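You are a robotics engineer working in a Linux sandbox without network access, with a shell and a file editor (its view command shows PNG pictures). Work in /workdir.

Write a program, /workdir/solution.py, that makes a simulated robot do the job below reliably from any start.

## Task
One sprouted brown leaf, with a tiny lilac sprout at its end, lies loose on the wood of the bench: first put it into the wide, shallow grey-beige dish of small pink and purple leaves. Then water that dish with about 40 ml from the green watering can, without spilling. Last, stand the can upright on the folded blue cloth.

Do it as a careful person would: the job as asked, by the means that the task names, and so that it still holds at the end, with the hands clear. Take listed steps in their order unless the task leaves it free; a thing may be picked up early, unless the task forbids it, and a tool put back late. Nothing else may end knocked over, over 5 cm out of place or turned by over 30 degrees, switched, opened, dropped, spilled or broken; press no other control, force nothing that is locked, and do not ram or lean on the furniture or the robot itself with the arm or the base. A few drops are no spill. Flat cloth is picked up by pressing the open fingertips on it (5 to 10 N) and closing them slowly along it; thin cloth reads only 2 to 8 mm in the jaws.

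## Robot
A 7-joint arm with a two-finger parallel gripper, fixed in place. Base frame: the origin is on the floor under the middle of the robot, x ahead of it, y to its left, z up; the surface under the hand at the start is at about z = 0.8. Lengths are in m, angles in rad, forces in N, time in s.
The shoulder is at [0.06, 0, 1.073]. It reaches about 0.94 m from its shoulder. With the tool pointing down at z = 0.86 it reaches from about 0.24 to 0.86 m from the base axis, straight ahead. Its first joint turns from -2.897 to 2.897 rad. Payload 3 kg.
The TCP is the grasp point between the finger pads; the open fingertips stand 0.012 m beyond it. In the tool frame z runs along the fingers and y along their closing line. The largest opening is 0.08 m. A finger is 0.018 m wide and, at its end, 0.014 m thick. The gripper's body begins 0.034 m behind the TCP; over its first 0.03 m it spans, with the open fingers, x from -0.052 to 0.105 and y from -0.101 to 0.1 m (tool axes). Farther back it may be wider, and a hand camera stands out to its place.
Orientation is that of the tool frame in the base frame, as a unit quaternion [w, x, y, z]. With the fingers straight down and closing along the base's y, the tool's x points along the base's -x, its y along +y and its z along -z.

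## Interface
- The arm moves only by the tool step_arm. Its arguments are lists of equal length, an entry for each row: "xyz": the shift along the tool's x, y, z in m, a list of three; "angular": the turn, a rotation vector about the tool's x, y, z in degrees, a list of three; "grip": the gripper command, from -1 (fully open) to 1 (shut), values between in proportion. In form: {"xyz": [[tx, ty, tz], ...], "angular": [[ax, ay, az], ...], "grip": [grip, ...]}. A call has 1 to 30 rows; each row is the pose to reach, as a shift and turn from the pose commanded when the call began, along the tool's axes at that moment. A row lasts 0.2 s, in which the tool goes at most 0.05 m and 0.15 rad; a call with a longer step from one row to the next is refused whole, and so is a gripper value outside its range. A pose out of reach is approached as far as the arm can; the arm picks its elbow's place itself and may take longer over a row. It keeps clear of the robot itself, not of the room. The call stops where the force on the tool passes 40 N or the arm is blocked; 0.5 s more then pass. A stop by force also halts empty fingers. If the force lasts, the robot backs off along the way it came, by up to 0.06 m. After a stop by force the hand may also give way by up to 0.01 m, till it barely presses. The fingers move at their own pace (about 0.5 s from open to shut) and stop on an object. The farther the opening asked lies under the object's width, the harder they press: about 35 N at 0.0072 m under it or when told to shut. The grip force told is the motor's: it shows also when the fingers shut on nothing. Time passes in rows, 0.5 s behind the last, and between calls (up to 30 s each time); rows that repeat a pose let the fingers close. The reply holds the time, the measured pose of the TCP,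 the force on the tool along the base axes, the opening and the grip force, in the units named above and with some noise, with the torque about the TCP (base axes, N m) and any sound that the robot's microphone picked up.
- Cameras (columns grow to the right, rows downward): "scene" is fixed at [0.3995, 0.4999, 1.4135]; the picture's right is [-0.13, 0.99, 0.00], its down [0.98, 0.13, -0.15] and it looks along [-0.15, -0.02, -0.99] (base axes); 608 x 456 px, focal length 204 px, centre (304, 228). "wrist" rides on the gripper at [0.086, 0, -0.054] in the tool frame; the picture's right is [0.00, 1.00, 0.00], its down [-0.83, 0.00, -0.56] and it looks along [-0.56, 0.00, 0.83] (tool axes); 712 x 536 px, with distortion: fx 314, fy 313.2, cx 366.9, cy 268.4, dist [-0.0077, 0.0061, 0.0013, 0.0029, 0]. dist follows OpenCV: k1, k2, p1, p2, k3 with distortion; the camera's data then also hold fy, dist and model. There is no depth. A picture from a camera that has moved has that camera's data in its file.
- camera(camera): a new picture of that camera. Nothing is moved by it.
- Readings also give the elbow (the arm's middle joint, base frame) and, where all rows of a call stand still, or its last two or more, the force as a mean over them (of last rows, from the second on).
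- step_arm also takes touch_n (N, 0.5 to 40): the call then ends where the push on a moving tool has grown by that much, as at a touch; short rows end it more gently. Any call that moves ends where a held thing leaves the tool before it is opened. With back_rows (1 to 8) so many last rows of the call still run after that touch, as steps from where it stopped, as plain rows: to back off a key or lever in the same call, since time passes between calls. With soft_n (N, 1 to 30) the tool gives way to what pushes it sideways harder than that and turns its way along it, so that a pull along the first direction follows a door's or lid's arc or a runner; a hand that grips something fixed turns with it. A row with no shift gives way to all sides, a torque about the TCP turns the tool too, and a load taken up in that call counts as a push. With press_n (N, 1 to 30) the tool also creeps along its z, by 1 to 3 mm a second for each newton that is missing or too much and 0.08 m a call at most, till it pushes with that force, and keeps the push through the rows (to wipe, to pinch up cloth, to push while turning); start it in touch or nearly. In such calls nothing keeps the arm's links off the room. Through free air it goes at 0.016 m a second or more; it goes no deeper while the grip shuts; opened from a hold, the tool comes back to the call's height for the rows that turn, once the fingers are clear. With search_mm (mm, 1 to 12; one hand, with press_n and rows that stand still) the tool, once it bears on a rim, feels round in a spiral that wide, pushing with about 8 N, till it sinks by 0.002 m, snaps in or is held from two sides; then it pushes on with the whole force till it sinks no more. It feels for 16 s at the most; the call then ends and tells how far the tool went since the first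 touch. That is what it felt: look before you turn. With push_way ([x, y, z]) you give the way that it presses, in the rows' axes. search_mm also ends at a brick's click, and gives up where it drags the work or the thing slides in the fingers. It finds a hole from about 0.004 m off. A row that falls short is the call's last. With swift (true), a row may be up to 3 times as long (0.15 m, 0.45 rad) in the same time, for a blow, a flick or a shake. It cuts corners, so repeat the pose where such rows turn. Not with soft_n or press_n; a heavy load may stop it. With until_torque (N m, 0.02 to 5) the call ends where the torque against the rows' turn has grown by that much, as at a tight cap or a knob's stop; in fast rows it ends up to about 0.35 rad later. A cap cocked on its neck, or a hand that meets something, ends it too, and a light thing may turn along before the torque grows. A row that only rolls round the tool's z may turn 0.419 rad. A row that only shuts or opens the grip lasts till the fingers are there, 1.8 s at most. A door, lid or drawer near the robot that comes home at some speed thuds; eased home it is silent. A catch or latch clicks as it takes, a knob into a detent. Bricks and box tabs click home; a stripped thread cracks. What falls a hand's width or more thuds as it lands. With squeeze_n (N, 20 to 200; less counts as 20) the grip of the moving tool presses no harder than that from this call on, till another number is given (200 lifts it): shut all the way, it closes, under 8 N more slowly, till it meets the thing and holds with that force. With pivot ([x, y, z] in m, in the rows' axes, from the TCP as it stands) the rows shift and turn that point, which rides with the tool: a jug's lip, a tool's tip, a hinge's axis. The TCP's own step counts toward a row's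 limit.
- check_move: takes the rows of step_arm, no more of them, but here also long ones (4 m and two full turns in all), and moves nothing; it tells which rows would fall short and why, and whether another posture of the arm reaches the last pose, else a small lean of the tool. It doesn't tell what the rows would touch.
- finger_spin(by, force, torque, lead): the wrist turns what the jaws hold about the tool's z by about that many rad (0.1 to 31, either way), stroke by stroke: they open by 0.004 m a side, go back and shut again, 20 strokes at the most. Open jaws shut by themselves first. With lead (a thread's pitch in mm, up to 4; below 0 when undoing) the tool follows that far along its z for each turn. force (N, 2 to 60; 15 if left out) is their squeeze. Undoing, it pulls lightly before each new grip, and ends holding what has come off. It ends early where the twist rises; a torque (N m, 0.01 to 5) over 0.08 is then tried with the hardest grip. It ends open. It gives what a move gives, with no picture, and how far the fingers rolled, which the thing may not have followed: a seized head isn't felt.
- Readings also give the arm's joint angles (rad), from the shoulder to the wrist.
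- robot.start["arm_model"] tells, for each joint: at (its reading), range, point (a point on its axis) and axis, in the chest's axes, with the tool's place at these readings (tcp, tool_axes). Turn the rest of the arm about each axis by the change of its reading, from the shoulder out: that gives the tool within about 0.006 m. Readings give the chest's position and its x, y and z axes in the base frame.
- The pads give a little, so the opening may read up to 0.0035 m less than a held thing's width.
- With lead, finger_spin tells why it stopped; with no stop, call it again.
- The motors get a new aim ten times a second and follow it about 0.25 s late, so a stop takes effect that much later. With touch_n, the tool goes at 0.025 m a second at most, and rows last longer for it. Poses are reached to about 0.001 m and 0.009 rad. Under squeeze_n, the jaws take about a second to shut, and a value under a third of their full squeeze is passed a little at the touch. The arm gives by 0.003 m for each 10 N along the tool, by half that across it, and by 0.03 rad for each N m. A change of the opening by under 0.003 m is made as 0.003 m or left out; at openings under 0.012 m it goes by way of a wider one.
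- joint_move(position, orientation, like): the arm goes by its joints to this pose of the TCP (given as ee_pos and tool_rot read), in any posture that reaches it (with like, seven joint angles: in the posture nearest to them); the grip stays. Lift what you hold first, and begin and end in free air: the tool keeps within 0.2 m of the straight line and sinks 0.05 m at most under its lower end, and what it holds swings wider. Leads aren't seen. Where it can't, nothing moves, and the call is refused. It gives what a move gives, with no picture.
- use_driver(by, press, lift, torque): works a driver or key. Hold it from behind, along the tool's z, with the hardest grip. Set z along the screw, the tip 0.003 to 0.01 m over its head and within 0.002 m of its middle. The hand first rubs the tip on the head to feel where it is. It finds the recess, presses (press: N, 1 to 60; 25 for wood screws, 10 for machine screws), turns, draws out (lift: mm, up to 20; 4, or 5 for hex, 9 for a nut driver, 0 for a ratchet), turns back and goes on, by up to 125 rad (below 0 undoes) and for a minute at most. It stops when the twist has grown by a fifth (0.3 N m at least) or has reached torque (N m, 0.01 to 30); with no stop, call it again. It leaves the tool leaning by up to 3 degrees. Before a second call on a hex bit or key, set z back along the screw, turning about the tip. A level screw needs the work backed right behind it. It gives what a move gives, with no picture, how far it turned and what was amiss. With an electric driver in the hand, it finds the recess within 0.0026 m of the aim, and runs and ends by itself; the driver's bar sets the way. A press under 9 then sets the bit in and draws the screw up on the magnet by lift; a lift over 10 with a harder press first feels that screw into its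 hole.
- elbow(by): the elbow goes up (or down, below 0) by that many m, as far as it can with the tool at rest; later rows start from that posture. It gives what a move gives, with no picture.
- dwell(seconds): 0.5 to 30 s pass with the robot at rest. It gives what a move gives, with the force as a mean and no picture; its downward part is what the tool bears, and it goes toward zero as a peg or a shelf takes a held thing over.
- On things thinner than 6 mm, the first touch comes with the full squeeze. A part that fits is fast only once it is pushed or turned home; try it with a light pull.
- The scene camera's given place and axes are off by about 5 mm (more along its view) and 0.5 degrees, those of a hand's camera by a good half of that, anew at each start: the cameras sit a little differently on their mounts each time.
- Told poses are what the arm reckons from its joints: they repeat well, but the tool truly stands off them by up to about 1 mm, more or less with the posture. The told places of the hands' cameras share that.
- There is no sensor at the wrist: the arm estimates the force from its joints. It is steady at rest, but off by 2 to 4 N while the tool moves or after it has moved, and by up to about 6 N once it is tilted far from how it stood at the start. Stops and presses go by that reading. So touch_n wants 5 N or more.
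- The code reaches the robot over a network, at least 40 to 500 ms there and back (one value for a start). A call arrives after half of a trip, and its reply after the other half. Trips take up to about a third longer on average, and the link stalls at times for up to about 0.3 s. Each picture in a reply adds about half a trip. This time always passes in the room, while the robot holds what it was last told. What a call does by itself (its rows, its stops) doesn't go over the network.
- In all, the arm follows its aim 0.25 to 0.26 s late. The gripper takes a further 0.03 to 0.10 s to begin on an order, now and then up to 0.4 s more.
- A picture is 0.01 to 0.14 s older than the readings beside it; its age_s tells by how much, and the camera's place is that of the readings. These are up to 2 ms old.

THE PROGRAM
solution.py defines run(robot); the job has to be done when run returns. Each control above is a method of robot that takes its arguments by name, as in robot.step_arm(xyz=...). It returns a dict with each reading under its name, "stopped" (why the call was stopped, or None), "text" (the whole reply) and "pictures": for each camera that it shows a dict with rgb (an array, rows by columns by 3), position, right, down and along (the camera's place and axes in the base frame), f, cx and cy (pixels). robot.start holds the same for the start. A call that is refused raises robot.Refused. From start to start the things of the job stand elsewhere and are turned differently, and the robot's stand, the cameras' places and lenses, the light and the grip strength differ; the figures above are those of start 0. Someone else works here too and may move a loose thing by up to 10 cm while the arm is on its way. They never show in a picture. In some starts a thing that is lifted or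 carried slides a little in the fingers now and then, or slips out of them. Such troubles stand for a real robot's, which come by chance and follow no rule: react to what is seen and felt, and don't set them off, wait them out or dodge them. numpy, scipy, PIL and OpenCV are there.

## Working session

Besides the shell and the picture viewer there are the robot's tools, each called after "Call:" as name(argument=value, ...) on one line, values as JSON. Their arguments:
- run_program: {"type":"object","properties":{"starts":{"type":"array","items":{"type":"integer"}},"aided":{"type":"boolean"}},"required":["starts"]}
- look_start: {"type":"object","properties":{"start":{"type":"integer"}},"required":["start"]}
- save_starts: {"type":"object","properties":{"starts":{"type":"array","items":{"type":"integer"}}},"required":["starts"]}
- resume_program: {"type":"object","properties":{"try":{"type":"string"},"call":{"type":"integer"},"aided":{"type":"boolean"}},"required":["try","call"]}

Start 0 reads:
clock: 0.0
ee_pos: [0.1728, 0.4959, 1.1009]
tool_rot: [0.0, 0.0, 1.0, 0.0]
ft_force: [0.0, 0.0, 0.0]
moment: [0.0, 0.0, 0.0]
gripper_width: 0.0799
gripper_force: 0.1
joint angles: [1.346, -0.138, 0.002, 2.15, 0.0, 1.129, 1.347]
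elbow: [0.0681, 0.0369, 1.397]
chest position: [0.0, -0.0001, 1.0728]
chest axes: [[1.0, 0.0, 0.0], [0.0, 1.0, 0.0], [0.0, 0.0, 1.0]]
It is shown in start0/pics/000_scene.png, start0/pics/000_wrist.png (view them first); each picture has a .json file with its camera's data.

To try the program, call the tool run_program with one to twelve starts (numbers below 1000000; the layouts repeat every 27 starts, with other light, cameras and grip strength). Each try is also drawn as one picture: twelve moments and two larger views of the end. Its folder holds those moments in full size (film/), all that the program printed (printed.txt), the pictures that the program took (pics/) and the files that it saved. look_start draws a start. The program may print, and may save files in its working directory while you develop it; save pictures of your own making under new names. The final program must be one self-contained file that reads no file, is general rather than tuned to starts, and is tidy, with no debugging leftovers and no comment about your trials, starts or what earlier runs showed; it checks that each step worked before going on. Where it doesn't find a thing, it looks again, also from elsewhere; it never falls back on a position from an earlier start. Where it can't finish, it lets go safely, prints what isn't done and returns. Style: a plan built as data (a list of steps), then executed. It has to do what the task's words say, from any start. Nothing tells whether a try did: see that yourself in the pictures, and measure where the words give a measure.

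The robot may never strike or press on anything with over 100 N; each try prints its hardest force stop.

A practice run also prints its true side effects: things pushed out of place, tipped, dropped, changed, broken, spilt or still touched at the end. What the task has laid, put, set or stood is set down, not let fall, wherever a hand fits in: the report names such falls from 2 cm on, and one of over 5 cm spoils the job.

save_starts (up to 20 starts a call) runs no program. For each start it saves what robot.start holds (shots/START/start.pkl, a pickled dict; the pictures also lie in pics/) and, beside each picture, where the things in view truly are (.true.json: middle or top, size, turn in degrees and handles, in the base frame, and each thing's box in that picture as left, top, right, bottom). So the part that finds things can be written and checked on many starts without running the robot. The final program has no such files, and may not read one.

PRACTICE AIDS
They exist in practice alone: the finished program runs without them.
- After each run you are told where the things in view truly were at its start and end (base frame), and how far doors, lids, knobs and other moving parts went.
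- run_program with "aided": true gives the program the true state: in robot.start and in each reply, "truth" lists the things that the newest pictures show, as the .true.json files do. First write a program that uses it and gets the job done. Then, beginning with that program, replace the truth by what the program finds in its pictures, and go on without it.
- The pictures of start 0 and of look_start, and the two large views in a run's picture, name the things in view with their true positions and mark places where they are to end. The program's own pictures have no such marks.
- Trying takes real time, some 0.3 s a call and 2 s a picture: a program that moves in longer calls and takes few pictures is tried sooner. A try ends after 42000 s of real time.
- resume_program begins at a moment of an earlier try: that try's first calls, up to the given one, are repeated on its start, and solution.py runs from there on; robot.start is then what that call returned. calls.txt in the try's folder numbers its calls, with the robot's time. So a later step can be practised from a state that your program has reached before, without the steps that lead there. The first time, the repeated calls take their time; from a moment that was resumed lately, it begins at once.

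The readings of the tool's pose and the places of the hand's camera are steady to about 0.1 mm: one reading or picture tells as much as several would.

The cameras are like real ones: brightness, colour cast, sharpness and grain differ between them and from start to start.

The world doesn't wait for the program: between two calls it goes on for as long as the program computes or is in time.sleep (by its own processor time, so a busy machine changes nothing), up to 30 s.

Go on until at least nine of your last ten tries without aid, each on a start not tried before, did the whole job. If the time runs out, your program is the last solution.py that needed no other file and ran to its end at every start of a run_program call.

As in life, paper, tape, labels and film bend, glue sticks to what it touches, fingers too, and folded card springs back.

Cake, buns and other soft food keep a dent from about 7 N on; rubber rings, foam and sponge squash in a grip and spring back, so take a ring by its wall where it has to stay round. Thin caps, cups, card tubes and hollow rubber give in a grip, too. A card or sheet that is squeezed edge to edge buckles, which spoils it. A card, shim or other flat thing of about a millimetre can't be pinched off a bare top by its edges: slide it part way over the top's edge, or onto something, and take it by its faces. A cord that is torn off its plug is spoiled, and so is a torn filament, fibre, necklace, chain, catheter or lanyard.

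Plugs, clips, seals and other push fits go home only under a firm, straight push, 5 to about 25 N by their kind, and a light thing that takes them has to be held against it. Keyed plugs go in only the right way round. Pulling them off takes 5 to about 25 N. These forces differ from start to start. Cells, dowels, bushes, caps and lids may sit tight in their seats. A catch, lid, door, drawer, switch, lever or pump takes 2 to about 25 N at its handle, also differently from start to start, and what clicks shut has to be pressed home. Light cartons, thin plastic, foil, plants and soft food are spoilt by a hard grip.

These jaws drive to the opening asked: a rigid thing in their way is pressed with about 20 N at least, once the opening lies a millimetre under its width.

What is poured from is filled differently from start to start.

```bash
cd /workdir; ls -laR . | head -50; cat start0/pics/*.json
```

```text
.:
total 16
drwxr-xr-x  4 agent agent 4096 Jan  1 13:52 .
drwxr-xr-x 22 root  root  4096 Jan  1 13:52 ..
drwxr-xr-x  2 agent agent 4096 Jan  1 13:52 pics
drwxr-xr-x  3 agent agent 4096 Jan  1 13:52 start0

./pics:
total 8
drwxr-xr-x 2 agent agent 4096 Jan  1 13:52 .
drwxr-xr-x 4 agent agent 4096 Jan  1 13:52 ..

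./start0:
total 12
drwxr-xr-x 3 agent agent 4096 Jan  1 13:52 .
drwxr-xr-x 4 agent agent 4096 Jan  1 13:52 ..
drwxr-xr-x 2 agent agent 4096 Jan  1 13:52 pics

./start0/pics:
total 1028
drwxr-xr-x 2 agent agent   4096 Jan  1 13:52 .
drwxr-xr-x 3 agent agent   4096 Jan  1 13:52 ..
-rw-r--r-- 1 agent agent    198 Jan  1  1970 000_scene.json
-rw-r--r-- 1 agent agent 480919 Jan  1  1970 000_scene.png
-rw-r--r-- 1 agent agent    275 Jan  1  1970 000_wrist.json
-rw-r--r-- 1 agent agent 549032 Jan  1  1970 000_wrist.png
{"position": [0.3995, 0.4999, 1.4135], "right": [-0.1329, 0.9911, 0.0], "down": [0.9795, 0.1314, -0.1527], "along": [-0.1513, -0.0203, -0.9883], "f": 203.8, "cx": 304.0, "cy": 228.0, "age_s": 0.067}{"position": [0.0863, 0.4947, 1.1542], "right": [0.0016, 1.0, -0.0011], "down": [0.8278, -0.0006, 0.5609], "along": [0.5609, -0.0019, -0.8278], "f": 314.0, "cx": 366.9, "cy": 268.4, "fy": 313.2, "dist": [-0.0077, 0.0061, 0.0013, 0.0029, 0], "model": "radial", "age_s": 0.022}
```

View /workdir/start0/pics/000_scene.png

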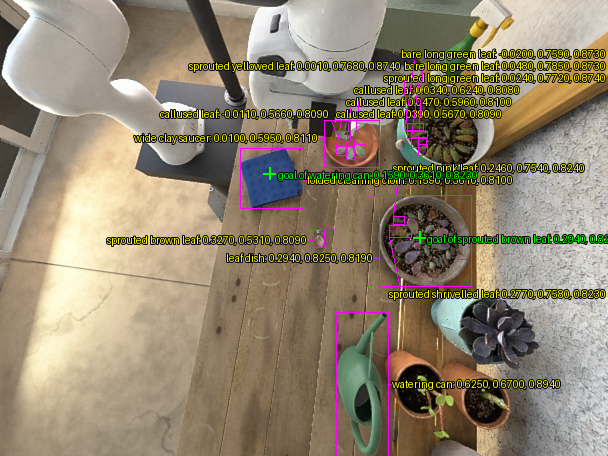

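View /workdir/start0/pics/000_wrist.png

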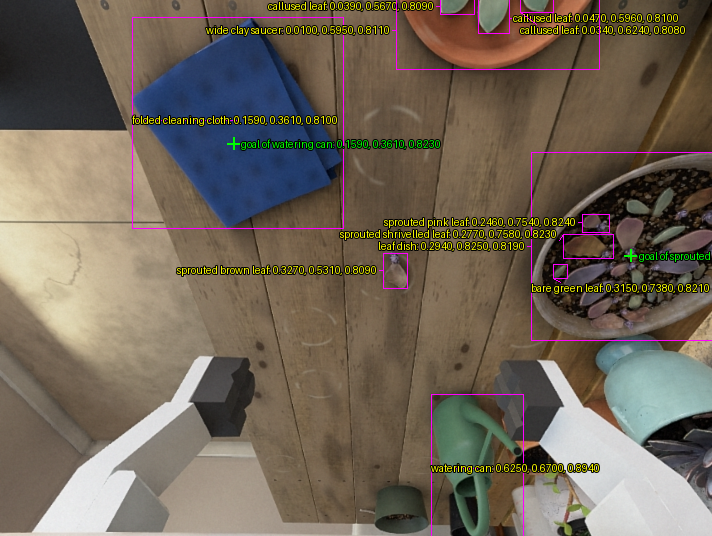

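Call:
save_starts(starts=[0,1,2,3,4,5,6,7,8,9,10,11,12,13,14,15,16,17,18,19])

```text
shots/0: start.pkl, pics/000_scene.true.json, pics/000_wrist.true.json
shots/1: start.pkl, pics/000_scene.true.json, pics/000_wrist.true.json
shots/2: start.pkl, pics/000_scene.true.json, pics/000_wrist.true.json
shots/3: start.pkl, pics/000_scene.true.json, pics/000_wrist.true.json
shots/4: start.pkl, pics/000_scene.true.json, pics/000_wrist.true.json
shots/5: start.pkl, pics/000_scene.true.json, pics/000_wrist.true.json
shots/6: start.pkl, pics/000_scene.true.json, pics/000_wrist.true.json
shots/7: start.pkl, pics/000_scene.true.json, pics/000_wrist.true.json
shots/8: start.pkl, pics/000_scene.true.json, pics/000_wrist.true.json
shots/9: start.pkl, pics/000_scene.true.json, pics/000_wrist.true.json
shots/10: start.pkl, pics/000_scene.true.json, pics/000_wrist.true.json
shots/11: start.pkl, pics/000_scene.true.json, pics/000_wrist.true.json
shots/12: start.pkl, pics/000_scene.true.json, pics/000_wrist.true.json
shots/13: start.pkl, pics/000_scene.true.json, pics/000_wrist.true.json
shots/14: start.pkl, pics/000_scene.true.json, pics/000_wrist.true.json
shots/15: start.pkl, pics/000_scene.true.json, pics/000_wrist.true.json
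shots/16: start.pkl, pics/000_scene.true.json, pics/000_wrist.true.json
shots/17: start.pkl, pics/000_scene.true.json, pics/000_wrist.true.json
shots/18: start.pkl, pics/000_scene.true.json, pics/000_wrist.true.json
shots/19: start.pkl, pics/000_scene.true.json, pics/000_wrist.true.json
```

Call:
save_starts(starts=[20,21,22,23,24,25,26,27,28,29,30,31,32,33,34,35,36,37,38,39])

```text
shots/20: start.pkl, pics/000_scene.true.json, pics/000_wrist.true.json
shots/21: start.pkl, pics/000_scene.true.json, pics/000_wrist.true.json
shots/22: start.pkl, pics/000_scene.true.json, pics/000_wrist.true.json
shots/23: start.pkl, pics/000_scene.true.json, pics/000_wrist.true.json
shots/24: start.pkl, pics/000_scene.true.json, pics/000_wrist.true.json
shots/25: start.pkl, pics/000_scene.true.json, pics/000_wrist.true.json
shots/26: start.pkl, pics/000_scene.true.json, pics/000_wrist.true.json
shots/27: start.pkl, pics/000_scene.true.json, pics/000_wrist.true.json
shots/28: start.pkl, pics/000_scene.true.json, pics/000_wrist.true.json
shots/29: start.pkl, pics/000_scene.true.json, pics/000_wrist.true.json
shots/30: start.pkl, pics/000_scene.true.json, pics/000_wrist.true.json
shots/31: start.pkl, pics/000_scene.true.json, pics/000_wrist.true.json
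shots/32: start.pkl, pics/000_scene.true.json, pics/000_wrist.true.json
shots/33: start.pkl, pics/000_scene.true.json, pics/000_wrist.true.json
shots/34: start.pkl, pics/000_scene.true.json, pics/000_wrist.true.json
shots/35: start.pkl, pics/000_scene.true.json, pics/000_wrist.true.json
shots/36: start.pkl, pics/000_scene.true.json, pics/000_wrist.true.json
shots/37: start.pkl, pics/000_scene.true.json, pics/000_wrist.true.json
shots/38: start.pkl, pics/000_scene.true.json, pics/000_wrist.true.json
shots/39: start.pkl, pics/000_scene.true.json, pics/000_wrist.true.json
```

```bash
cd /workdir; cat shots/0/pics/000_scene.true.json; echo; ls -la shots/0/pics; python3 -c "
import pickle
d=pickle.load(open('shots/0/start.pkl','rb'))
for k,v in d.items():
    if k=='pictures':
        for c,p in v.items(): print(c,{a:(b if a!='rgb' else b.shape) for a,b in p.items()})
    else: print(k,v)
"; nproc; free -g; python3 -c "import cv2,scipy,numpy;print(cv2.__version__,scipy.__version__,numpy.__version__)"; pip list 2>/dev/null
```

```text
{"time_s": 0.0, "things": [{"name": "sprouted brown leaf", "centre": [0.327, 0.531, 0.809], "size": [0.048, 0.045, 0.021], "yaw": -132.0, "tilt": 42, "foot_top_z": [0.779, 0.838], "box": [313, 229, 324, 247]}, {"name": "leaf dish", "centre": [0.294, 0.825, 0.819], "size": [0.259, 0.259, 0.039], "yaw": 0.0, "tilt": 0, "foot_top_z": [0.8, 0.839], "box": [379, 195, 471, 286]}, {"name": "watering can", "centre": [0.625, 0.67, 0.894], "size": [0.284, 0.092, 0.187], "yaw": -3.0, "tilt": 0, "foot_top_z": [0.8, 0.987], "handles": [[0.687, 0.667, 0.979]], "box": [336, 312, 388, 456]}, {"name": "folded cleaning cloth", "centre": [0.159, 0.361, 0.81], "size": [0.161, 0.168, 0.02], "yaw": -155.0, "tilt": 0, "foot_top_z": [0.799, 0.821], "box": [240, 148, 303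, 208]}, {"name": "callused leaf", "centre": [0.039, 0.567, 0.809], "size": [0.035, 0.032, 0.007], "yaw": 0.0, "tilt": 0, "foot_top_z": [0.805, 0.812], "box": [336, 146, 347, 155]}, {"name": "callused leaf", "centre": [0.047, 0.596, 0.81], "size": [0.048, 0.025, 0.01], "yaw": 0.0, "tilt": 0, "foot_top_z": [0.805, 0.815], "box": [346, 146, 354, 159]}, {"name": "callused leaf", "centre": [0.034, 0.624, 0.808], "size": [0.043, 0.036, 0.006], "yaw": 0.0, "tilt": 0, "foot_top_z": [0.805, 0.811], "box": [354, 144, 365, 157]}, {"name": "wide clay saucer", "centre": [0.01, 0.595, 0.811], "size": [0.176, 0.176, 0.022], "yaw": 0.0, "tilt": 0, "foot_top_z": [0.8, 0.822], "box": [324, 120, 379, 167]}, {"name": "callused leaf", "centre": [-0.011, 0.566, 0.809], "size": [0.03, 0.051, 0.008], "yaw": 0.0, "tilt": 0, "foot_top_z": [0.805, 0.813], "box": [335, 131, 350, 141]}, {"name": "sprouted pink leaf", "centre": [0.246, 0.754, 0.824], "size": [0.022, 0.03, 0.013], "yaw": 0.0, "tilt": 0, "foot_top_z": [0.817, 0.83], "box": [393, 216, 404, 224]}, {"name": "sprouted long green leaf", "centre": [0.024, 0.772, 0.874], "size": [0.037, 0.044, 0.013], "yaw": 0.0, "tilt": 0, "foot_top_z": [0.868, 0.881], "box": [411, 137, 426, 147]}, {"name": "bare long green leaf", "centre": [0.048, 0.785, 0.873], "size": [0.039, 0.031, 0.01], "yaw": 0.0, "tilt": 0, "foot_top_z": [0.868, 0.878], "box": [418, 144, 427, 155]}, {"name": "sprouted yellowed leaf", "centre": [0.001, 0.768, 0.874], "size": [0.028, 0.06, 0.012], "yaw": 0.0, "tilt": 0, "foot_top_z": [0.868, 0.88], "box": [407, 131, 427, 138]}, {"name": "sprouted shrivelled leaf", "centre": [0.277, 0.758, 0.823], "size": [0.032, 0.065, 0.011], "yaw": 0.0, "tilt": 0, "foot_top_z": [0.817, 0.829], "box": [389, 225, 411, 237]}, {"name": "bare green leaf",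 "centre": [0.315, 0.738, 0.821], "size": [0.02, 0.012, 0.006], "yaw": 0.0, "tilt": 0, "foot_top_z": [0.817, 0.824]}, {"name": "bare long green leaf", "centre": [-0.02, 0.759, 0.873], "size": [0.019, 0.053, 0.01], "yaw": 0.0, "tilt": 0, "foot_top_z": [0.868, 0.878], "box": [405, 123, 423, 130]}]}
total 1020
drwxr-xr-x 2 agent agent   4096 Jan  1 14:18 .
drwxr-xr-x 3 agent agent   4096 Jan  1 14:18 ..
-rw-r--r-- 1 agent agent    198 Jan  1  1970 000_scene.json
-rw-r--r-- 1 agent agent 458976 Jan  1  1970 000_scene.png
-rw-r--r-- 1 agent agent   2855 Jan  1  1970 000_scene.true.json
-rw-r--r-- 1 agent agent    275 Jan  1  1970 000_wrist.json
-rw-r--r-- 1 agent agent 553036 Jan  1  1970 000_wrist.png
-rw-r--r-- 1 agent agent   2734 Jan  1  1970 000_wrist.true.json
stopped None
text clock: 0.0
ee_pos: [0.1728, 0.4959, 1.1009]
tool_rot: [0.0, 0.0, 1.0, 0.0]
ft_force: [0.0, 0.0, 0.0]
moment: [0.0, 0.0, 0.0]
gripper_width: 0.0799
gripper_force: 0.1
joint angles: [1.346, -0.138, 0.002, 2.15, 0.0, 1.129, 1.347]
elbow: [0.0681, 0.0369, 1.397]
chest position: [0.0, -0.0001, 1.0728]
chest axes: [[1.0, 0.0, 0.0], [0.0, 1.0, 0.0], [0.0, 0.0, 1.0]]
clock 0.0
ee_pos [0.1728, 0.4959, 1.1009]
tool_rot [0.0, 0.0, 1.0, 0.0]
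ft_force [0.0, 0.0, 0.0]
moment [0.0, 0.0, 0.0]
gripper_width 0.0799
gripper_force 0.1
joint angles [1.346, -0.138, 0.002, 2.15, 0.0, 1.129, 1.347]
elbow [0.0681, 0.0369, 1.397]
chest position [0.0, -0.0001, 1.0728]
chest axes [[1.0, 0.0, 0.0], [0.0, 1.0, 0.0], [0.0, 0.0, 1.0]]
scene {'position': array([0.3995, 0.4999, 1.4135]), 'right': array([-0.1329,  0.9911,  0.    ]), 'down': array([ 0.9795,  0.1314, -0.1527]), 'along': array([-0.1513, -0.0203, -0.9883]), 'f': 203.8, 'cx': 304.0, 'cy': 228.0, 'age_s': 0.067, 'rgb': (456, 608, 3)}
wrist {'position': array([0.0863, 0.4947, 1.1542]), 'right': array([ 0.0016,  1.    , -0.0011]), 'down': array([ 8.278e-01, -6.000e-04,  5.609e-01]), 'along': array([ 0.5609, -0.0019, -0.8278]), 'f': 314.0, 'cx': 366.9, 'cy': 268.4, 'fy': 313.2, 'dist': array([-0.0077,  0.0061,  0.0013,  0.0029,  0.    ]), 'model': 'radial', 'age_s': 0.022, 'rgb': (536, 712, 3)}
arm_model {'at': [1.34495, -0.13823, 0.00227, 2.15094, 0.00035, 1.1287, 1.34722], 'range': [[-2.86234, 2.86234], [-1.72788, 1.72788], [-2.86234, 2.86234], [0.10472, 3.03687], [-2.86234, 2.86234], [-0.57596, 3.12414], [-3.64774, 2.07694]], 'point': [[0.06, 0.0, 0.0], [0.06, 0.0, 0.0], [0.0502, -0.0424, 0.313], [0.0684, 0.0372, 0.3244], [0.1532, 0.4101, 0.2347], [0.1532, 0.4101, 0.2347], [0.1727, 0.4959, 0.1277]], 'axis': [[0.0, 0.0, 1.0], [-0.9746, 0.2239, 0.0], [-0.0309, -0.1343, 0.9905], [-0.9751, 0.2218, -0.0003], [0.2006, 0.8814, -0.4277], [-0.9751, 0.222, 0.0001], [0.0, 0.0003, -1.0]], 'slides': [False, False, False, False, False, False, False], 'tcp': [0.1727, 0.496, 0.0277], 'tool_axes': [[-1.0, 0.0002, 0.0], [0.0002, 1.0, 0.0003], [0.0, 0.0003, -1.0]]}
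2
               total        used        free      shared  buff/cache   available
Mem:               3           0           3           0           0           3
Swap:              0           0           0
4.12.0 1.16.1 2.3.5
```

```bash
cd /workdir; cat > tab.py <<'E'
import json,pickle,sys
import numpy as np
for s in range(40):
    t=json.load(open(f'shots/{s}/pics/000_scene.true.json'))['things']
    t2=json.load(open(f'shots/{s}/pics/000_wrist.true.json'))['things']
    d=pickle.load(open(f'shots/{s}/start.pkl','rb'))
    print(s,'ee',d['ee_pos'],d['tool_rot'],'cam',d['pictures']['scene']['position'],d['pictures']['scene']['f'], d['chest position'])
    for n in ['sprouted brown leaf','leaf dish','watering can','folded cleaning cloth']:
        x=[a for a in t+t2 if a['name']==n]
        if x:
            a=x[0];print('    ',n[:12],a['centre'],a['size'],a['yaw'],a['tilt'],a['foot_top_z'],a.get('handles',''))
        else: print('    ',n,'NOT SEEN')
E
python3 tab.py
cat > mont.py <<'E'
import cv2,sys,numpy as np
def mont(files,cols,out,scale=1.0):
    ims=[cv2.imread(f) if isinstance(f,str) else f for f in files]
    h=max(i.shape[0] for i in ims);w=max(i.shape[1] for i in ims)
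    rows=(len(ims)+cols-1)//cols
    M=np.zeros((rows*h,cols*w,3),np.uint8)
    for k,i in enumerate(ims):
        M[k//cols*h:k//cols*h+i.shape[0],k%cols*w:k%cols*w+i.shape[1]]=i
    if scale!=1: M=cv2.resize(M,None,fx=scale,fy=scale,interpolation=cv2.INTER_AREA if scale<1 else cv2.INTER_CUBIC)
    cv2.imwrite(out,M)
if __name__=='__main__':
    mont(sys.argv[4:],int(sys.argv[2]),sys.argv[1],float(sys.argv[3]))
E
mkdir -p v; python3 mont.py v/a.png 3 1 shots/{0,1,2,3,4,5,6,7,8}/pics/000_scene.png
```

```text
0 ee [0.1728, 0.4959, 1.1009] [0.0, 0.0, 1.0, 0.0] cam [0.3995 0.4999 1.4135] 203.8 [0.0, -0.0001, 1.0728]
     sprouted bro [0.327, 0.531, 0.809] [0.048, 0.045, 0.021] -132.0 42 [0.779, 0.838] 
     leaf dish [0.294, 0.825, 0.819] [0.259, 0.259, 0.039] 0.0 0 [0.8, 0.839] 
     watering can [0.625, 0.67, 0.894] [0.284, 0.092, 0.187] -3.0 0 [0.8, 0.987] [[0.687, 0.667, 0.979]]
     folded clean [0.159, 0.361, 0.81] [0.161, 0.168, 0.02] -155.0 0 [0.799, 0.821] 
1 ee [0.1144, 0.5007, 1.0771] [0.0, 0.001, 1.0, 0.0] cam [0.3996 0.6489 1.4147] 242.9 [0.0001, 0.0001, 1.0729]
     sprouted bro [0.227, 0.524, 0.809] [0.048, 0.045, 0.021] 52.0 42 [0.779, 0.838] 
     leaf dish [0.194, 0.825, 0.819] [0.259, 0.259, 0.039] 0.0 0 [0.8, 0.839] 
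     watering can [0.565, 0.568, 0.894] [0.284, 0.092, 0.187] -111.0 0 [0.8, 0.987] [[0.542, 0.509, 0.979]]
     folded clean [0.176, 0.347, 0.81] [0.161, 0.168, 0.02] 16.0 0 [0.799, 0.821] 
2 ee [-0.0279, 0.4807, 1.1259] [0.0, 0.0, 1.0, 0.0] cam [ 0.2191 -0.4977  1.5745] 242.2 [0.0, 0.0001, 1.073]
     sprouted bro [0.307, 0.548, 0.809] [0.048, 0.045, 0.021] 21.0 42 [0.779, 0.838] 
     leaf dish [0.294, 0.825, 0.819] [0.259, 0.259, 0.039] 0.0 0 [0.8, 0.839] 
     watering can [0.537, 0.535, 0.894] [0.284, 0.092, 0.187] 15.0 0 [0.8, 0.987] [[0.597, 0.552, 0.979]]
     folded clean [0.571, 0.309, 0.81] [0.161, 0.168, 0.02] -2.0 0 [0.799, 0.821] 
3 ee [0.1999, 0.462, 1.1181] [0.0, 0.0, 1.0, 0.0] cam [0.399  0.6486 1.4139] 279.8 [0.0001, -0.0001, 1.073]
     sprouted bro [0.227, 0.524, 0.809] [0.048, 0.045, 0.021] 52.0 42 [0.779, 0.838] 
     leaf dish [0.194, 0.825, 0.819] [0.259, 0.259, 0.039] 0.0 0 [0.8, 0.839] 
     watering can [0.49, 0.584, 0.894] [0.284, 0.092, 0.187] 141.0 0 [0.8, 0.987] [[0.442, 0.623, 0.979]]
     folded clean [0.386, 0.328, 0.81] [0.161, 0.168, 0.02] -134.0 0 [0.799, 0.821] 
4 ee [-0.0126, 0.4106, 1.1503] [-0.002, -0.001, 1.0, 0.002] cam [0.3988 0.6484 1.4142] 214.0 [0.0, 0.0002, 1.0728]
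     sprouted bro [0.279, 0.514, 0.809] [0.048, 0.045, 0.021] -139.0 42 [0.779, 0.838] 
     leaf dish [0.244, 0.825, 0.819] [0.259, 0.259, 0.039] 0.0 0 [0.8, 0.839] 
     watering can [0.566, 0.546, 0.894] [0.284, 0.092, 0.187] -78.0 0 [0.8, 0.987] [[0.579, 0.485, 0.979]]
     folded clean [0.335, 0.36, 0.81] [0.161, 0.168, 0.02] -2.0 0 [0.799, 0.821] 
5 ee [0.38, 0.3202, 1.1541] [0.0, 0.0, 1.0, 0.0] cam [0.0518 0.6495 1.574 ] 283.3 [0.0, 0.0001, 1.0729]
     sprouted bro [0.349, 0.538, 0.809] [0.048, 0.045, 0.021] 132.0 42 [0.779, 0.838] 
     leaf dish [0.294, 0.825, 0.819] [0.259, 0.259, 0.039] 0.0 0 [0.8, 0.839] 
     watering can [0.722, 0.544, 0.894] [0.284, 0.092, 0.187] -159.0 0 [0.8, 0.987] [[0.663, 0.522, 0.979]]
     folded clean [0.381, 0.343, 0.81] [0.161, 0.168, 0.02] -157.0 0 [0.799, 0.821] 
6 ee [0.343, 0.3432, 1.0807] [0.0, 0.0, 1.0, 0.0] cam [0.0507 0.6489 1.5738] 309.9 [0.0002, -0.0001, 1.0731]
     sprouted bro [0.242, 0.544, 0.809] [0.048, 0.045, 0.021] 75.0 42 [0.779, 0.838] 
     leaf dish [0.244, 0.825, 0.819] [0.259, 0.259, 0.039] 0.0 0 [0.8, 0.839] 
     watering can [0.606, 0.521, 0.894] [0.284, 0.092, 0.187] -63.0 0 [0.8, 0.987] [[0.634, 0.465, 0.979]]
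     folded clean [0.233, 0.342, 0.81] [0.161, 0.168, 0.02] -33.0 0 [0.799, 0.821] 
7 ee [-0.0025, 0.4694, 1.1523] [0.0, 0.0, 1.0, 0.0] cam [ 0.2201 -0.4974  1.5746] 295.2 [-0.0, -0.0001, 1.073]
     sprouted bro [0.141, 0.54, 0.809] [0.048, 0.045, 0.021] 106.0 42 [0.779, 0.838] 
     leaf dish [0.144, 0.825, 0.819] [0.259, 0.259, 0.039] 0.0 0 [0.8, 0.839] 
     watering can [0.606, 0.618, 0.894] [0.284, 0.092, 0.187] 153.0 0 [0.8, 0.987] [[0.551, 0.647, 0.979]]
     folded clean [0.297, 0.324, 0.81] [0.161, 0.168, 0.02] 166.0 0 [0.799, 0.821] 
8 ee [0.2529, 0.4978, 1.1589] [0.0, 0.0, 1.0, 0.0] cam [0.3989 0.649  1.4139] 220.3 [-0.0002, -0.0001, 1.073]
     sprouted bro [0.279, 0.567, 0.809] [0.048, 0.045, 0.021] -101.0 42 [0.779, 0.838] 
     leaf dish [0.244, 0.875, 0.819] [0.259, 0.259, 0.039] 0.0 0 [0.8, 0.839] 
     watering can [0.714, 0.521, 0.894] [0.284, 0.092, 0.187] 131.0 0 [0.8, 0.987] [[0.673, 0.568, 0.979]]
     folded clean [0.443, 0.474, 0.81] [0.161, 0.168, 0.02] 85.0 0 [0.799, 0.821] 
9 ee [0.2789, 0.471, 1.1508] [0.0, 0.0, 1.0, 0.0] cam [ 0.2216 -0.6469  1.5763] 260.2 [0.0001, 0.0, 1.0732]
     sprouted bro [0.277, 0.524, 0.809] [0.048, 0.045, 0.021] 52.0 42 [0.779, 0.838] 
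     leaf dish [0.244, 0.825, 0.819] [0.259, 0.259, 0.039] 0.0 0 [0.8, 0.839] 
     watering can [0.71, 0.611, 0.894] [0.284, 0.092, 0.187] 150.0 0 [0.8, 0.987] [[0.656, 0.643, 0.979]]
     folded clean [0.325, 0.36, 0.81] [0.161, 0.168, 0.02] 115.0 0 [0.799, 0.821] 
10 ee [-0.0688, 0.4158, 1.1684] [0.0, -0.001, 1.0, 0.0] cam [0.3991 0.6486 1.5739] 277.8 [-0.0002, 0.0, 1.0728]
     sprouted bro [0.308, 0.515, 0.809] [0.048, 0.045, 0.021] -24.0 42 [0.779, 0.838] 
     leaf dish [0.244, 0.825, 0.819] [0.259, 0.259, 0.039] 0.0 0 [0.8, 0.839] 
     watering can [0.508, 0.528, 0.894] [0.284, 0.092, 0.187] -21.0 0 [0.8, 0.987] [[0.567, 0.505, 0.979]]
     folded clean [0.193, 0.317, 0.81] [0.161, 0.168, 0.02] 114.0 0 [0.799, 0.821] 
11 ee [0.4227, -0.2375, 1.092] [0.0, 0.0, 1.0, 0.0] cam [0.2201 0.6474 1.4146] 282.1 [0.0, -0.0001, 1.0732]
     sprouted bro [0.471, 0.193, 0.809] [0.048, 0.045, 0.021] -118.0 42 [0.779, 0.838] 
     leaf dish [0.775, 0.206, 0.819] [0.259, 0.259, 0.039] -90.0 0 [0.8, 0.839] 
     watering can [0.575, -0.204, 0.894] [0.284, 0.092, 0.187] -86.0 0 [0.8, 0.987] [[0.579, -0.267, 0.979]]
     folded clean [0.304, 0.36, 0.81] [0.161, 0.168, 0.02] 78.0 0 [0.799, 0.821] 
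12 ee [0.3963, 0.3557, 1.0671] [0.0, 0.0, 1.0, 0.0] cam [0.0516 0.4992 1.414 ] 243.1 [-0.0, 0.0, 1.073]
     sprouted bro [0.34, 0.529, 0.809] [0.048, 0.045, 0.021] 90.0 42 [0.779, 0.838] 
     leaf dish [0.294, 0.825, 0.819] [0.259, 0.259, 0.039] 0.0 0 [0.8, 0.839] 
     watering can [0.611, 0.509, 0.894] [0.284, 0.092, 0.187] 24.0 0 [0.8, 0.987] [[0.668, 0.535, 0.979]]
     folded clean [0.214, 0.345, 0.81] [0.161, 0.168, 0.02] -19.0 0 [0.799, 0.821] 
13 ee [-0.0525, 0.4863, 1.0693] [0.0, 0.001, 1.0, 0.001] cam [0.3988 0.6489 1.4139] 217.9 [-0.0, -0.0001, 1.073]
     sprouted bro [0.327, 0.516, 0.809] [0.048, 0.045, 0.021] -143.0 42 [0.779, 0.838] 
     leaf dish [0.294, 0.825, 0.819] [0.259, 0.259, 0.039] 0.0 0 [0.8, 0.839] 
     watering can [0.674, 0.529, 0.894] [0.284, 0.092, 0.187] 180.0 0 [0.8, 0.987] [[0.612, 0.529, 0.979]]
     folded clean [0.168, 0.327, 0.81] [0.161, 0.168, 0.02] -128.0 0 [0.799, 0.821] 
14 ee [0.0112, 0.3958, 1.0813] [0.0, 0.0, 1.0, 0.0] cam [ 0.2209 -0.4968  1.4158] 282.4 [-0.0, -0.0002, 1.073]
     sprouted bro [0.292, 0.53, 0.809] [0.048, 0.045, 0.021] 145.0 42 [0.779, 0.838] 
     leaf dish [0.294, 0.825, 0.819] [0.259, 0.259, 0.039] 0.0 0 [0.8, 0.839] 
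     watering can [0.625, 0.609, 0.894] [0.284, 0.092, 0.187] 159.0 0 [0.8, 0.987] [[0.566, 0.632, 0.979]]
     folded clean [0.553, 0.34, 0.81] [0.161, 0.168, 0.02] 66.0 0 [0.799, 0.821] 
15 ee [0.319, 0.366, 1.0931] [0.0, 0.0, 1.0, 0.0] cam [0.0509 0.6487 1.4139] 242.0 [0.0, 0.0001, 1.073]
     sprouted bro [0.25, 0.538, 0.809] [0.048, 0.045, 0.021] 75.0 42 [0.779, 0.838] 
     leaf dish [0.194, 0.825, 0.819] [0.259, 0.259, 0.039] 0.0 0 [0.8, 0.839] 
     watering can [0.424, 0.569, 0.894] [0.284, 0.092, 0.187] 85.0 0 [0.8, 0.987] [[0.429, 0.631, 0.979]]
     folded clean [0.184, 0.339, 0.81] [0.161, 0.168, 0.02] -115.0 0 [0.799, 0.821] 
16 ee [0.163, 0.3722, 1.125] [-0.001, -0.002, 1.0, 0.0] cam [0.0514 0.5003 1.4138] 232.4 [-0.0, 0.0001, 1.0729]
     sprouted bro [0.26, 0.539, 0.809] [0.048, 0.045, 0.021] -109.0 42 [0.779, 0.838] 
     leaf dish [0.244, 0.825, 0.819] [0.259, 0.259, 0.039] 0.0 0 [0.8, 0.839] 
     watering can [0.581, 0.558, 0.894] [0.284, 0.092, 0.187] 141.0 0 [0.8, 0.987] [[0.533, 0.598, 0.979]]
     folded clean [0.109, 0.339, 0.81] [0.161, 0.168, 0.02] -144.0 0 [0.799, 0.821] 
17 ee [-0.0593, 0.485, 1.1423] [0.0, 0.0, 1.0, 0.0] cam [ 0.399  -0.4971  1.5753] 230.8 [-0.0001, -0.0, 1.0733]
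     sprouted bro [0.301, 0.507, 0.809] [0.048, 0.045, 0.021] 2.0 42 [0.779, 0.838] 
     leaf dish [0.244, 0.825, 0.819] [0.259, 0.259, 0.039] 0.0 0 [0.8, 0.839] 
     watering can [0.635, 0.599, 0.894] [0.284, 0.092, 0.187] -148.0 0 [0.8, 0.987] [[0.583, 0.566, 0.979]]
     folded clean [0.432, 0.351, 0.81] [0.161, 0.168, 0.02] -115.0 0 [0.799, 0.821] 
18 ee [0.4606, 0.1546, 1.1611] [0.0, 0.0, 1.0, 0.0] cam [ 0.2238 -0.4941  1.5742] 261.5 [0.0, 0.0001, 1.0731]
     sprouted bro [0.311, 0.505, 0.809] [0.048, 0.045, 0.021] 110.0 42 [0.779, 0.838] 
     leaf dish [0.294, 0.825, 0.819] [0.259, 0.259, 0.039] 0.0 0 [0.8, 0.839] 
     watering can [0.571, 0.53, 0.894] [0.284, 0.092, 0.187] -64.0 0 [0.8, 0.987] [[0.598, 0.474, 0.979]]
     folded clean [0.327, 0.324, 0.81] [0.161, 0.168, 0.02] 145.0 0 [0.799, 0.821] 
19 ee [0.4655, 0.1326, 1.1624] [-0.001, 0.0, 1.0, 0.0] cam [ 0.0515 -0.4976  1.5751] 271.8 [-0.0001, -0.0, 1.073]
     sprouted brown leaf NOT SEEN
     leaf dish [0.244, 0.825, 0.819] [0.259, 0.259, 0.039] 0.0 0 [0.8, 0.839] 
     watering can [0.605, 0.61, 0.894] [0.284, 0.092, 0.187] 175.0 0 [0.8, 0.987] [[0.543, 0.615, 0.979]]
     folded clean [0.358, 0.333, 0.81] [0.161, 0.168, 0.02] 153.0 0 [0.799, 0.821] 
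20 ee [0.4371, -0.0596, 1.0989] [0.0, 0.0, 1.0, 0.0] cam [ 0.2213 -0.6476  1.4148] 301.2 [0.0001, 0.0002, 1.0732]
     sprouted bro [0.48, 0.194, 0.809] [0.048, 0.045, 0.021] 28.0 42 [0.779, 0.838] 
     leaf dish [0.775, 0.206, 0.819] [0.259, 0.259, 0.039] -90.0 0 [0.8, 0.839] 
     watering can [0.562, -0.219, 0.894] [0.284, 0.092, 0.187] 85.0 0 [0.8, 0.987] [[0.567, -0.157, 0.979]]
     folded clean [0.314, 0.287, 0.81] [0.161, 0.168, 0.02] 149.0 0 [0.799, 0.821] 
21 ee [0.4155, 0.1615, 1.1265] [-0.001, -0.001, 1.0, 0.0] cam [0.0517 0.4998 1.4139] 213.9 [-0.0, 0.0, 1.0729]
     sprouted bro [0.264, 0.594, 0.809] [0.048, 0.045, 0.021] 69.0 42 [0.779, 0.838] 
     leaf dish [0.244, 0.875, 0.819] [0.259, 0.259, 0.039] 0.0 0 [0.8, 0.839] 
     watering can [0.658, 0.603, 0.894] [0.284, 0.092, 0.187] -22.0 0 [0.8, 0.987] [[0.716, 0.58, 0.979]]
     folded clean [0.139, 0.382, 0.81] [0.161, 0.168, 0.02] -58.0 0 [0.799, 0.821] 
22 ee [0.1105, 0.5392, 1.1194] [-0.001, 0.0, 1.0, 0.002] cam [0.2208 0.6504 1.4136] 203.8 [0.0001, -0.0, 1.0729]
     sprouted bro [0.227, 0.574, 0.809] [0.048, 0.045, 0.021] 52.0 42 [0.779, 0.838] 
     leaf dish [0.194, 0.875, 0.819] [0.259, 0.259, 0.039] 0.0 0 [0.8, 0.839] 
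     watering can [0.513, 0.673, 0.894] [0.284, 0.092, 0.187] 162.0 0 [0.8, 0.987] [[0.453, 0.692, 0.979]]
     folded clean [0.452, 0.428, 0.81] [0.161, 0.168, 0.02] 123.0 0 [0.799, 0.821] 
23 ee [0.3549, 0.3311, 1.078] [0.0, 0.0, 1.0, 0.001] cam [0.0507 0.6493 1.5737] 240.0 [0.0, -0.0, 1.073]
     sprouted bro [0.292, 0.503, 0.809] [0.048, 0.045, 0.021] -80.0 42 [0.779, 0.838] 
     leaf dish [0.244, 0.825, 0.819] [0.259, 0.259, 0.039] 0.0 0 [0.8, 0.839] 
     watering can [0.566, 0.524, 0.894] [0.284, 0.092, 0.187] -132.0 0 [0.8, 0.987] [[0.524, 0.478, 0.979]]
     folded clean [0.26, 0.327, 0.81] [0.161, 0.168, 0.02] 135.0 0 [0.799, 0.821] 
24 ee [0.4309, -0.0887, 1.1457] [0.0, 0.0, 1.0, 0.0] cam [ 0.2213 -0.4993  1.5738] 265.6 [-0.0001, -0.0, 1.0729]
     sprouted bro [0.503, -0.305, 0.809] [0.048, 0.045, 0.021] -78.0 42 [0.779, 0.838] 
     leaf dish [0.775, -0.294, 0.819] [0.259, 0.259, 0.039] -90.0 0 [0.8, 0.839] 
     watering can [0.554, -0.722, 0.894] [0.284, 0.092, 0.187] -109.0 0 [0.8, 0.987] [[0.535, -0.781, 0.979]]
     folded clean [0.266, -0.267, 0.81] [0.161, 0.168, 0.02] 155.0 0 [0.799, 0.821] 
25 ee [-0.0538, 0.4856, 1.167] [-0.001, 0.0, 1.0, 0.001] cam [ 0.399  -0.6469  1.5756] 233.6 [-0.0, -0.0001, 1.0728]
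     sprouted bro [0.229, 0.503, 0.809] [0.048, 0.045, 0.021] 76.0 42 [0.779, 0.838] 
     leaf dish [0.194, 0.825, 0.819] [0.259, 0.259, 0.039] 0.0 0 [0.8, 0.839] 
     watering can [0.666, 0.495, 0.894] [0.284, 0.092, 0.187] 155.0 0 [0.8, 0.987] [[0.61, 0.522, 0.979]]
     folded clean [0.284, 0.32, 0.81] [0.161, 0.168, 0.02] -174.0 0 [0.799, 0.821] 
26 ee [-0.1116, 0.4723, 1.1186] [0.0, 0.0, 1.0, 0.0] cam [0.2196 0.649  1.5737] 231.7 [0.0, 0.0, 1.073]
     sprouted bro [0.245, 0.535, 0.809] [0.048, 0.045, 0.021] -24.0 42 [0.779, 0.838] 
     leaf dish [0.194, 0.825, 0.819] [0.259, 0.259, 0.039] 0.0 0 [0.8, 0.839] 
     watering can [0.475, 0.568, 0.894] [0.284, 0.092, 0.187] -178.0 0 [0.8, 0.987] [[0.413, 0.567, 0.979]]
     folded clean [0.111, 0.314, 0.81] [0.161, 0.168, 0.02] 174.0 0 [0.799, 0.821] 
27 ee [0.0133, 0.4641, 1.0923] [0.0, 0.0, 1.0, 0.0] cam [0.3999 0.6484 1.5739] 203.8 [-0.0001, 0.0, 1.073]
     sprouted bro [0.327, 0.531, 0.809] [0.048, 0.045, 0.021] -132.0 42 [0.779, 0.838] 
     leaf dish [0.294, 0.825, 0.819] [0.259, 0.259, 0.039] 0.0 0 [0.8, 0.839] 
     watering can [0.625, 0.67, 0.894] [0.284, 0.092, 0.187] -3.0 0 [0.8, 0.987] [[0.687, 0.667, 0.979]]
     folded clean [0.159, 0.361, 0.81] [0.161, 0.168, 0.02] -155.0 0 [0.799, 0.821] 
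28 ee [-0.0082, 0.4263, 1.0828] [0.001, 0.001, 1.0, -0.001] cam [0.3992 0.6485 1.4149] 228.7 [0.0, -0.0, 1.0729]
     sprouted bro [0.227, 0.524, 0.809] [0.048, 0.045, 0.021] 52.0 42 [0.779, 0.838] 
     leaf dish [0.194, 0.825, 0.819] [0.259, 0.259, 0.039] 0.0 0 [0.8, 0.839] 
     watering can [0.565, 0.568, 0.894] [0.284, 0.092, 0.187] -111.0 0 [0.8, 0.987] [[0.542, 0.509, 0.979]]
     folded clean [0.176, 0.347, 0.81] [0.161, 0.168, 0.02] 16.0 0 [0.799, 0.821] 
29 ee [0.1952, 0.4663, 1.1081] [0.0, 0.0, 1.0, 0.0] cam [0.3997 0.6497 1.5736] 227.7 [-0.0001, -0.0001, 1.0729]
     sprouted bro [0.307, 0.548, 0.809] [0.048, 0.045, 0.021] 21.0 42 [0.779, 0.838] 
     leaf dish [0.294, 0.825, 0.819] [0.259, 0.259, 0.039] 0.0 0 [0.8, 0.839] 
     watering can [0.537, 0.535, 0.894] [0.284, 0.092, 0.187] 15.0 0 [0.8, 0.987] [[0.597, 0.552, 0.979]]
     folded clean [0.571, 0.309, 0.81] [0.161, 0.168, 0.02] -2.0 0 [0.799, 0.821] 
30 ee [0.3539, 0.4263, 1.0859] [0.0, 0.0, 1.0, 0.0] cam [0.0507 0.649  1.4138] 210.6 [0.0001, 0.0001, 1.073]
     sprouted bro [0.227, 0.524, 0.809] [0.048, 0.045, 0.021] 52.0 42 [0.779, 0.838] 
     leaf dish [0.194, 0.825, 0.819] [0.259, 0.259, 0.039] 0.0 0 [0.8, 0.839] 
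     watering can [0.49, 0.584, 0.894] [0.284, 0.092, 0.187] 141.0 0 [0.8, 0.987] [[0.442, 0.623, 0.979]]
     folded clean [0.386, 0.328, 0.81] [0.161, 0.168, 0.02] -134.0 0 [0.799, 0.821] 
31 ee [-0.0739, 0.499, 1.1408] [0.0, 0.0, 1.0, 0.0] cam [0.3984 0.649  1.4141] 203.8 [-0.0001, -0.0001, 1.0731]
     sprouted bro [0.279, 0.514, 0.809] [0.048, 0.045, 0.021] -139.0 42 [0.779, 0.838] 
     leaf dish [0.244, 0.825, 0.819] [0.259, 0.259, 0.039] 0.0 0 [0.8, 0.839] 
     watering can [0.566, 0.546, 0.894] [0.284, 0.092, 0.187] -78.0 0 [0.8, 0.987] [[0.579, 0.485, 0.979]]
     folded clean [0.335, 0.36, 0.81] [0.161, 0.168, 0.02] -2.0 0 [0.799, 0.821] 
32 ee [0.286, 0.392, 1.1596] [0.0, 0.0, 1.0, 0.001] cam [ 0.0512 -0.6469  1.5759] 239.4 [0.0, -0.0001, 1.0729]
     sprouted bro [0.349, 0.538, 0.809] [0.048, 0.045, 0.021] 132.0 42 [0.779, 0.838] 
     leaf dish [0.294, 0.825, 0.819] [0.259, 0.259, 0.039] 0.0 0 [0.8, 0.839] 
     watering can [0.722, 0.544, 0.894] [0.284, 0.092, 0.187] -159.0 0 [0.8, 0.987] [[0.663, 0.522, 0.979]]
     folded clean [0.381, 0.343, 0.81] [0.161, 0.168, 0.02] -157.0 0 [0.799, 0.821] 
33 ee [0.3873, 0.2927, 1.0763] [0.001, 0.0, 1.0, 0.0] cam [0.0521 0.6502 1.4143] 239.0 [0.0001, -0.0001, 1.073]
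     sprouted bro [0.242, 0.544, 0.809] [0.048, 0.045, 0.021] 75.0 42 [0.779, 0.838] 
     leaf dish [0.244, 0.825, 0.819] [0.259, 0.259, 0.039] 0.0 0 [0.8, 0.839] 
     watering can [0.606, 0.521, 0.894] [0.284, 0.092, 0.187] -63.0 0 [0.8, 0.987] [[0.634, 0.465, 0.979]]
     folded clean [0.233, 0.342, 0.81] [0.161, 0.168, 0.02] -33.0 0 [0.799, 0.821] 
34 ee [0.0008, 0.4855, 1.0996] [0.001, 0.0, 1.0, 0.001] cam [ 0.399  -0.4972  1.5752] 275.7 [0.0002, -0.0, 1.0729]
     sprouted bro [0.141, 0.54, 0.809] [0.048, 0.045, 0.021] 106.0 42 [0.779, 0.838] 
     leaf dish [0.144, 0.825, 0.819] [0.259, 0.259, 0.039] 0.0 0 [0.8, 0.839] 
     watering can [0.606, 0.618, 0.894] [0.284, 0.092, 0.187] 153.0 0 [0.8, 0.987] [[0.551, 0.647, 0.979]]
     folded clean [0.297, 0.324, 0.81] [0.161, 0.168, 0.02] 166.0 0 [0.799, 0.821] 
35 ee [-0.0857, 0.4775, 1.1244] [0.0, 0.0, 1.0, -0.001] cam [ 0.4009 -0.4972  1.5751] 230.3 [0.0001, 0.0001, 1.073]
     sprouted bro [0.279, 0.567, 0.809] [0.048, 0.045, 0.021] -101.0 42 [0.779, 0.838] 
     leaf dish [0.244, 0.875, 0.819] [0.259, 0.259, 0.039] 0.0 0 [0.8, 0.839] 
     watering can [0.714, 0.521, 0.894] [0.284, 0.092, 0.187] 131.0 0 [0.8, 0.987] [[0.673, 0.568, 0.979]]
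     folded clean [0.443, 0.474, 0.81] [0.161, 0.168, 0.02] 85.0 0 [0.799, 0.821] 
36 ee [0.3448, 0.2739, 1.16] [0.0, 0.0, 1.0, 0.001] cam [0.051  0.4998 1.5737] 250.5 [0.0, -0.0, 1.0729]
     sprouted bro [0.277, 0.524, 0.809] [0.048, 0.045, 0.021] 52.0 42 [0.779, 0.838] 
     leaf dish [0.244, 0.825, 0.819] [0.259, 0.259, 0.039] 0.0 0 [0.8, 0.839] 
     watering can [0.71, 0.611, 0.894] [0.284, 0.092, 0.187] 150.0 0 [0.8, 0.987] [[0.656, 0.643, 0.979]]
     folded clean [0.325, 0.36, 0.81] [0.161, 0.168, 0.02] 115.0 0 [0.799, 0.821] 
37 ee [0.4751, 0.2401, 1.1635] [0.0, 0.0, 1.0, 0.0] cam [0.2198 0.4998 1.5736] 225.9 [0.0002, -0.0001, 1.0731]
     sprouted bro [0.308, 0.515, 0.809] [0.048, 0.045, 0.021] -24.0 42 [0.779, 0.838] 
     leaf dish [0.244, 0.825, 0.819] [0.259, 0.259, 0.039] 0.0 0 [0.8, 0.839] 
     watering can [0.508, 0.528, 0.894] [0.284, 0.092, 0.187] -21.0 0 [0.8, 0.987] [[0.567, 0.505, 0.979]]
     folded clean [0.193, 0.317, 0.81] [0.161, 0.168, 0.02] 114.0 0 [0.799, 0.821] 
38 ee [0.3788, 0.3219, 1.1112] [0.0, 0.0, 1.0, 0.0] cam [ 0.4012 -0.4981  1.5744] 299.5 [0.0002, -0.0001, 1.073]
     sprouted bro [0.471, 0.193, 0.809] [0.048, 0.045, 0.021] -118.0 42 [0.779, 0.838] 
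     leaf dish [0.775, 0.206, 0.819] [0.259, 0.259, 0.039] -90.0 0 [0.8, 0.839] 
     watering can [0.575, -0.204, 0.894] [0.284, 0.092, 0.187] -86.0 0 [0.8, 0.987] [[0.579, -0.267, 0.979]]
     folded clean [0.304, 0.36, 0.81] [0.161, 0.168, 0.02] 78.0 0 [0.799, 0.821] 
39 ee [0.4701, 0.1894, 1.1267] [0.0, 0.0, 1.0, 0.0] cam [0.0519 0.6497 1.5741] 278.3 [0.0001, -0.0001, 1.0731]
     sprouted bro [0.34, 0.529, 0.809] [0.048, 0.045, 0.021] 90.0 42 [0.779, 0.838] 
     leaf dish [0.294, 0.825, 0.819] [0.259, 0.259, 0.039] 0.0 0 [0.8, 0.839] 
     watering can [0.611, 0.509, 0.894] [0.284, 0.092, 0.187] 24.0 0 [0.8, 0.987] [[0.668, 0.535, 0.979]]
     folded clean [0.214, 0.345, 0.81] [0.161, 0.168, 0.02] -19.0 0 [0.799, 0.821] 
```

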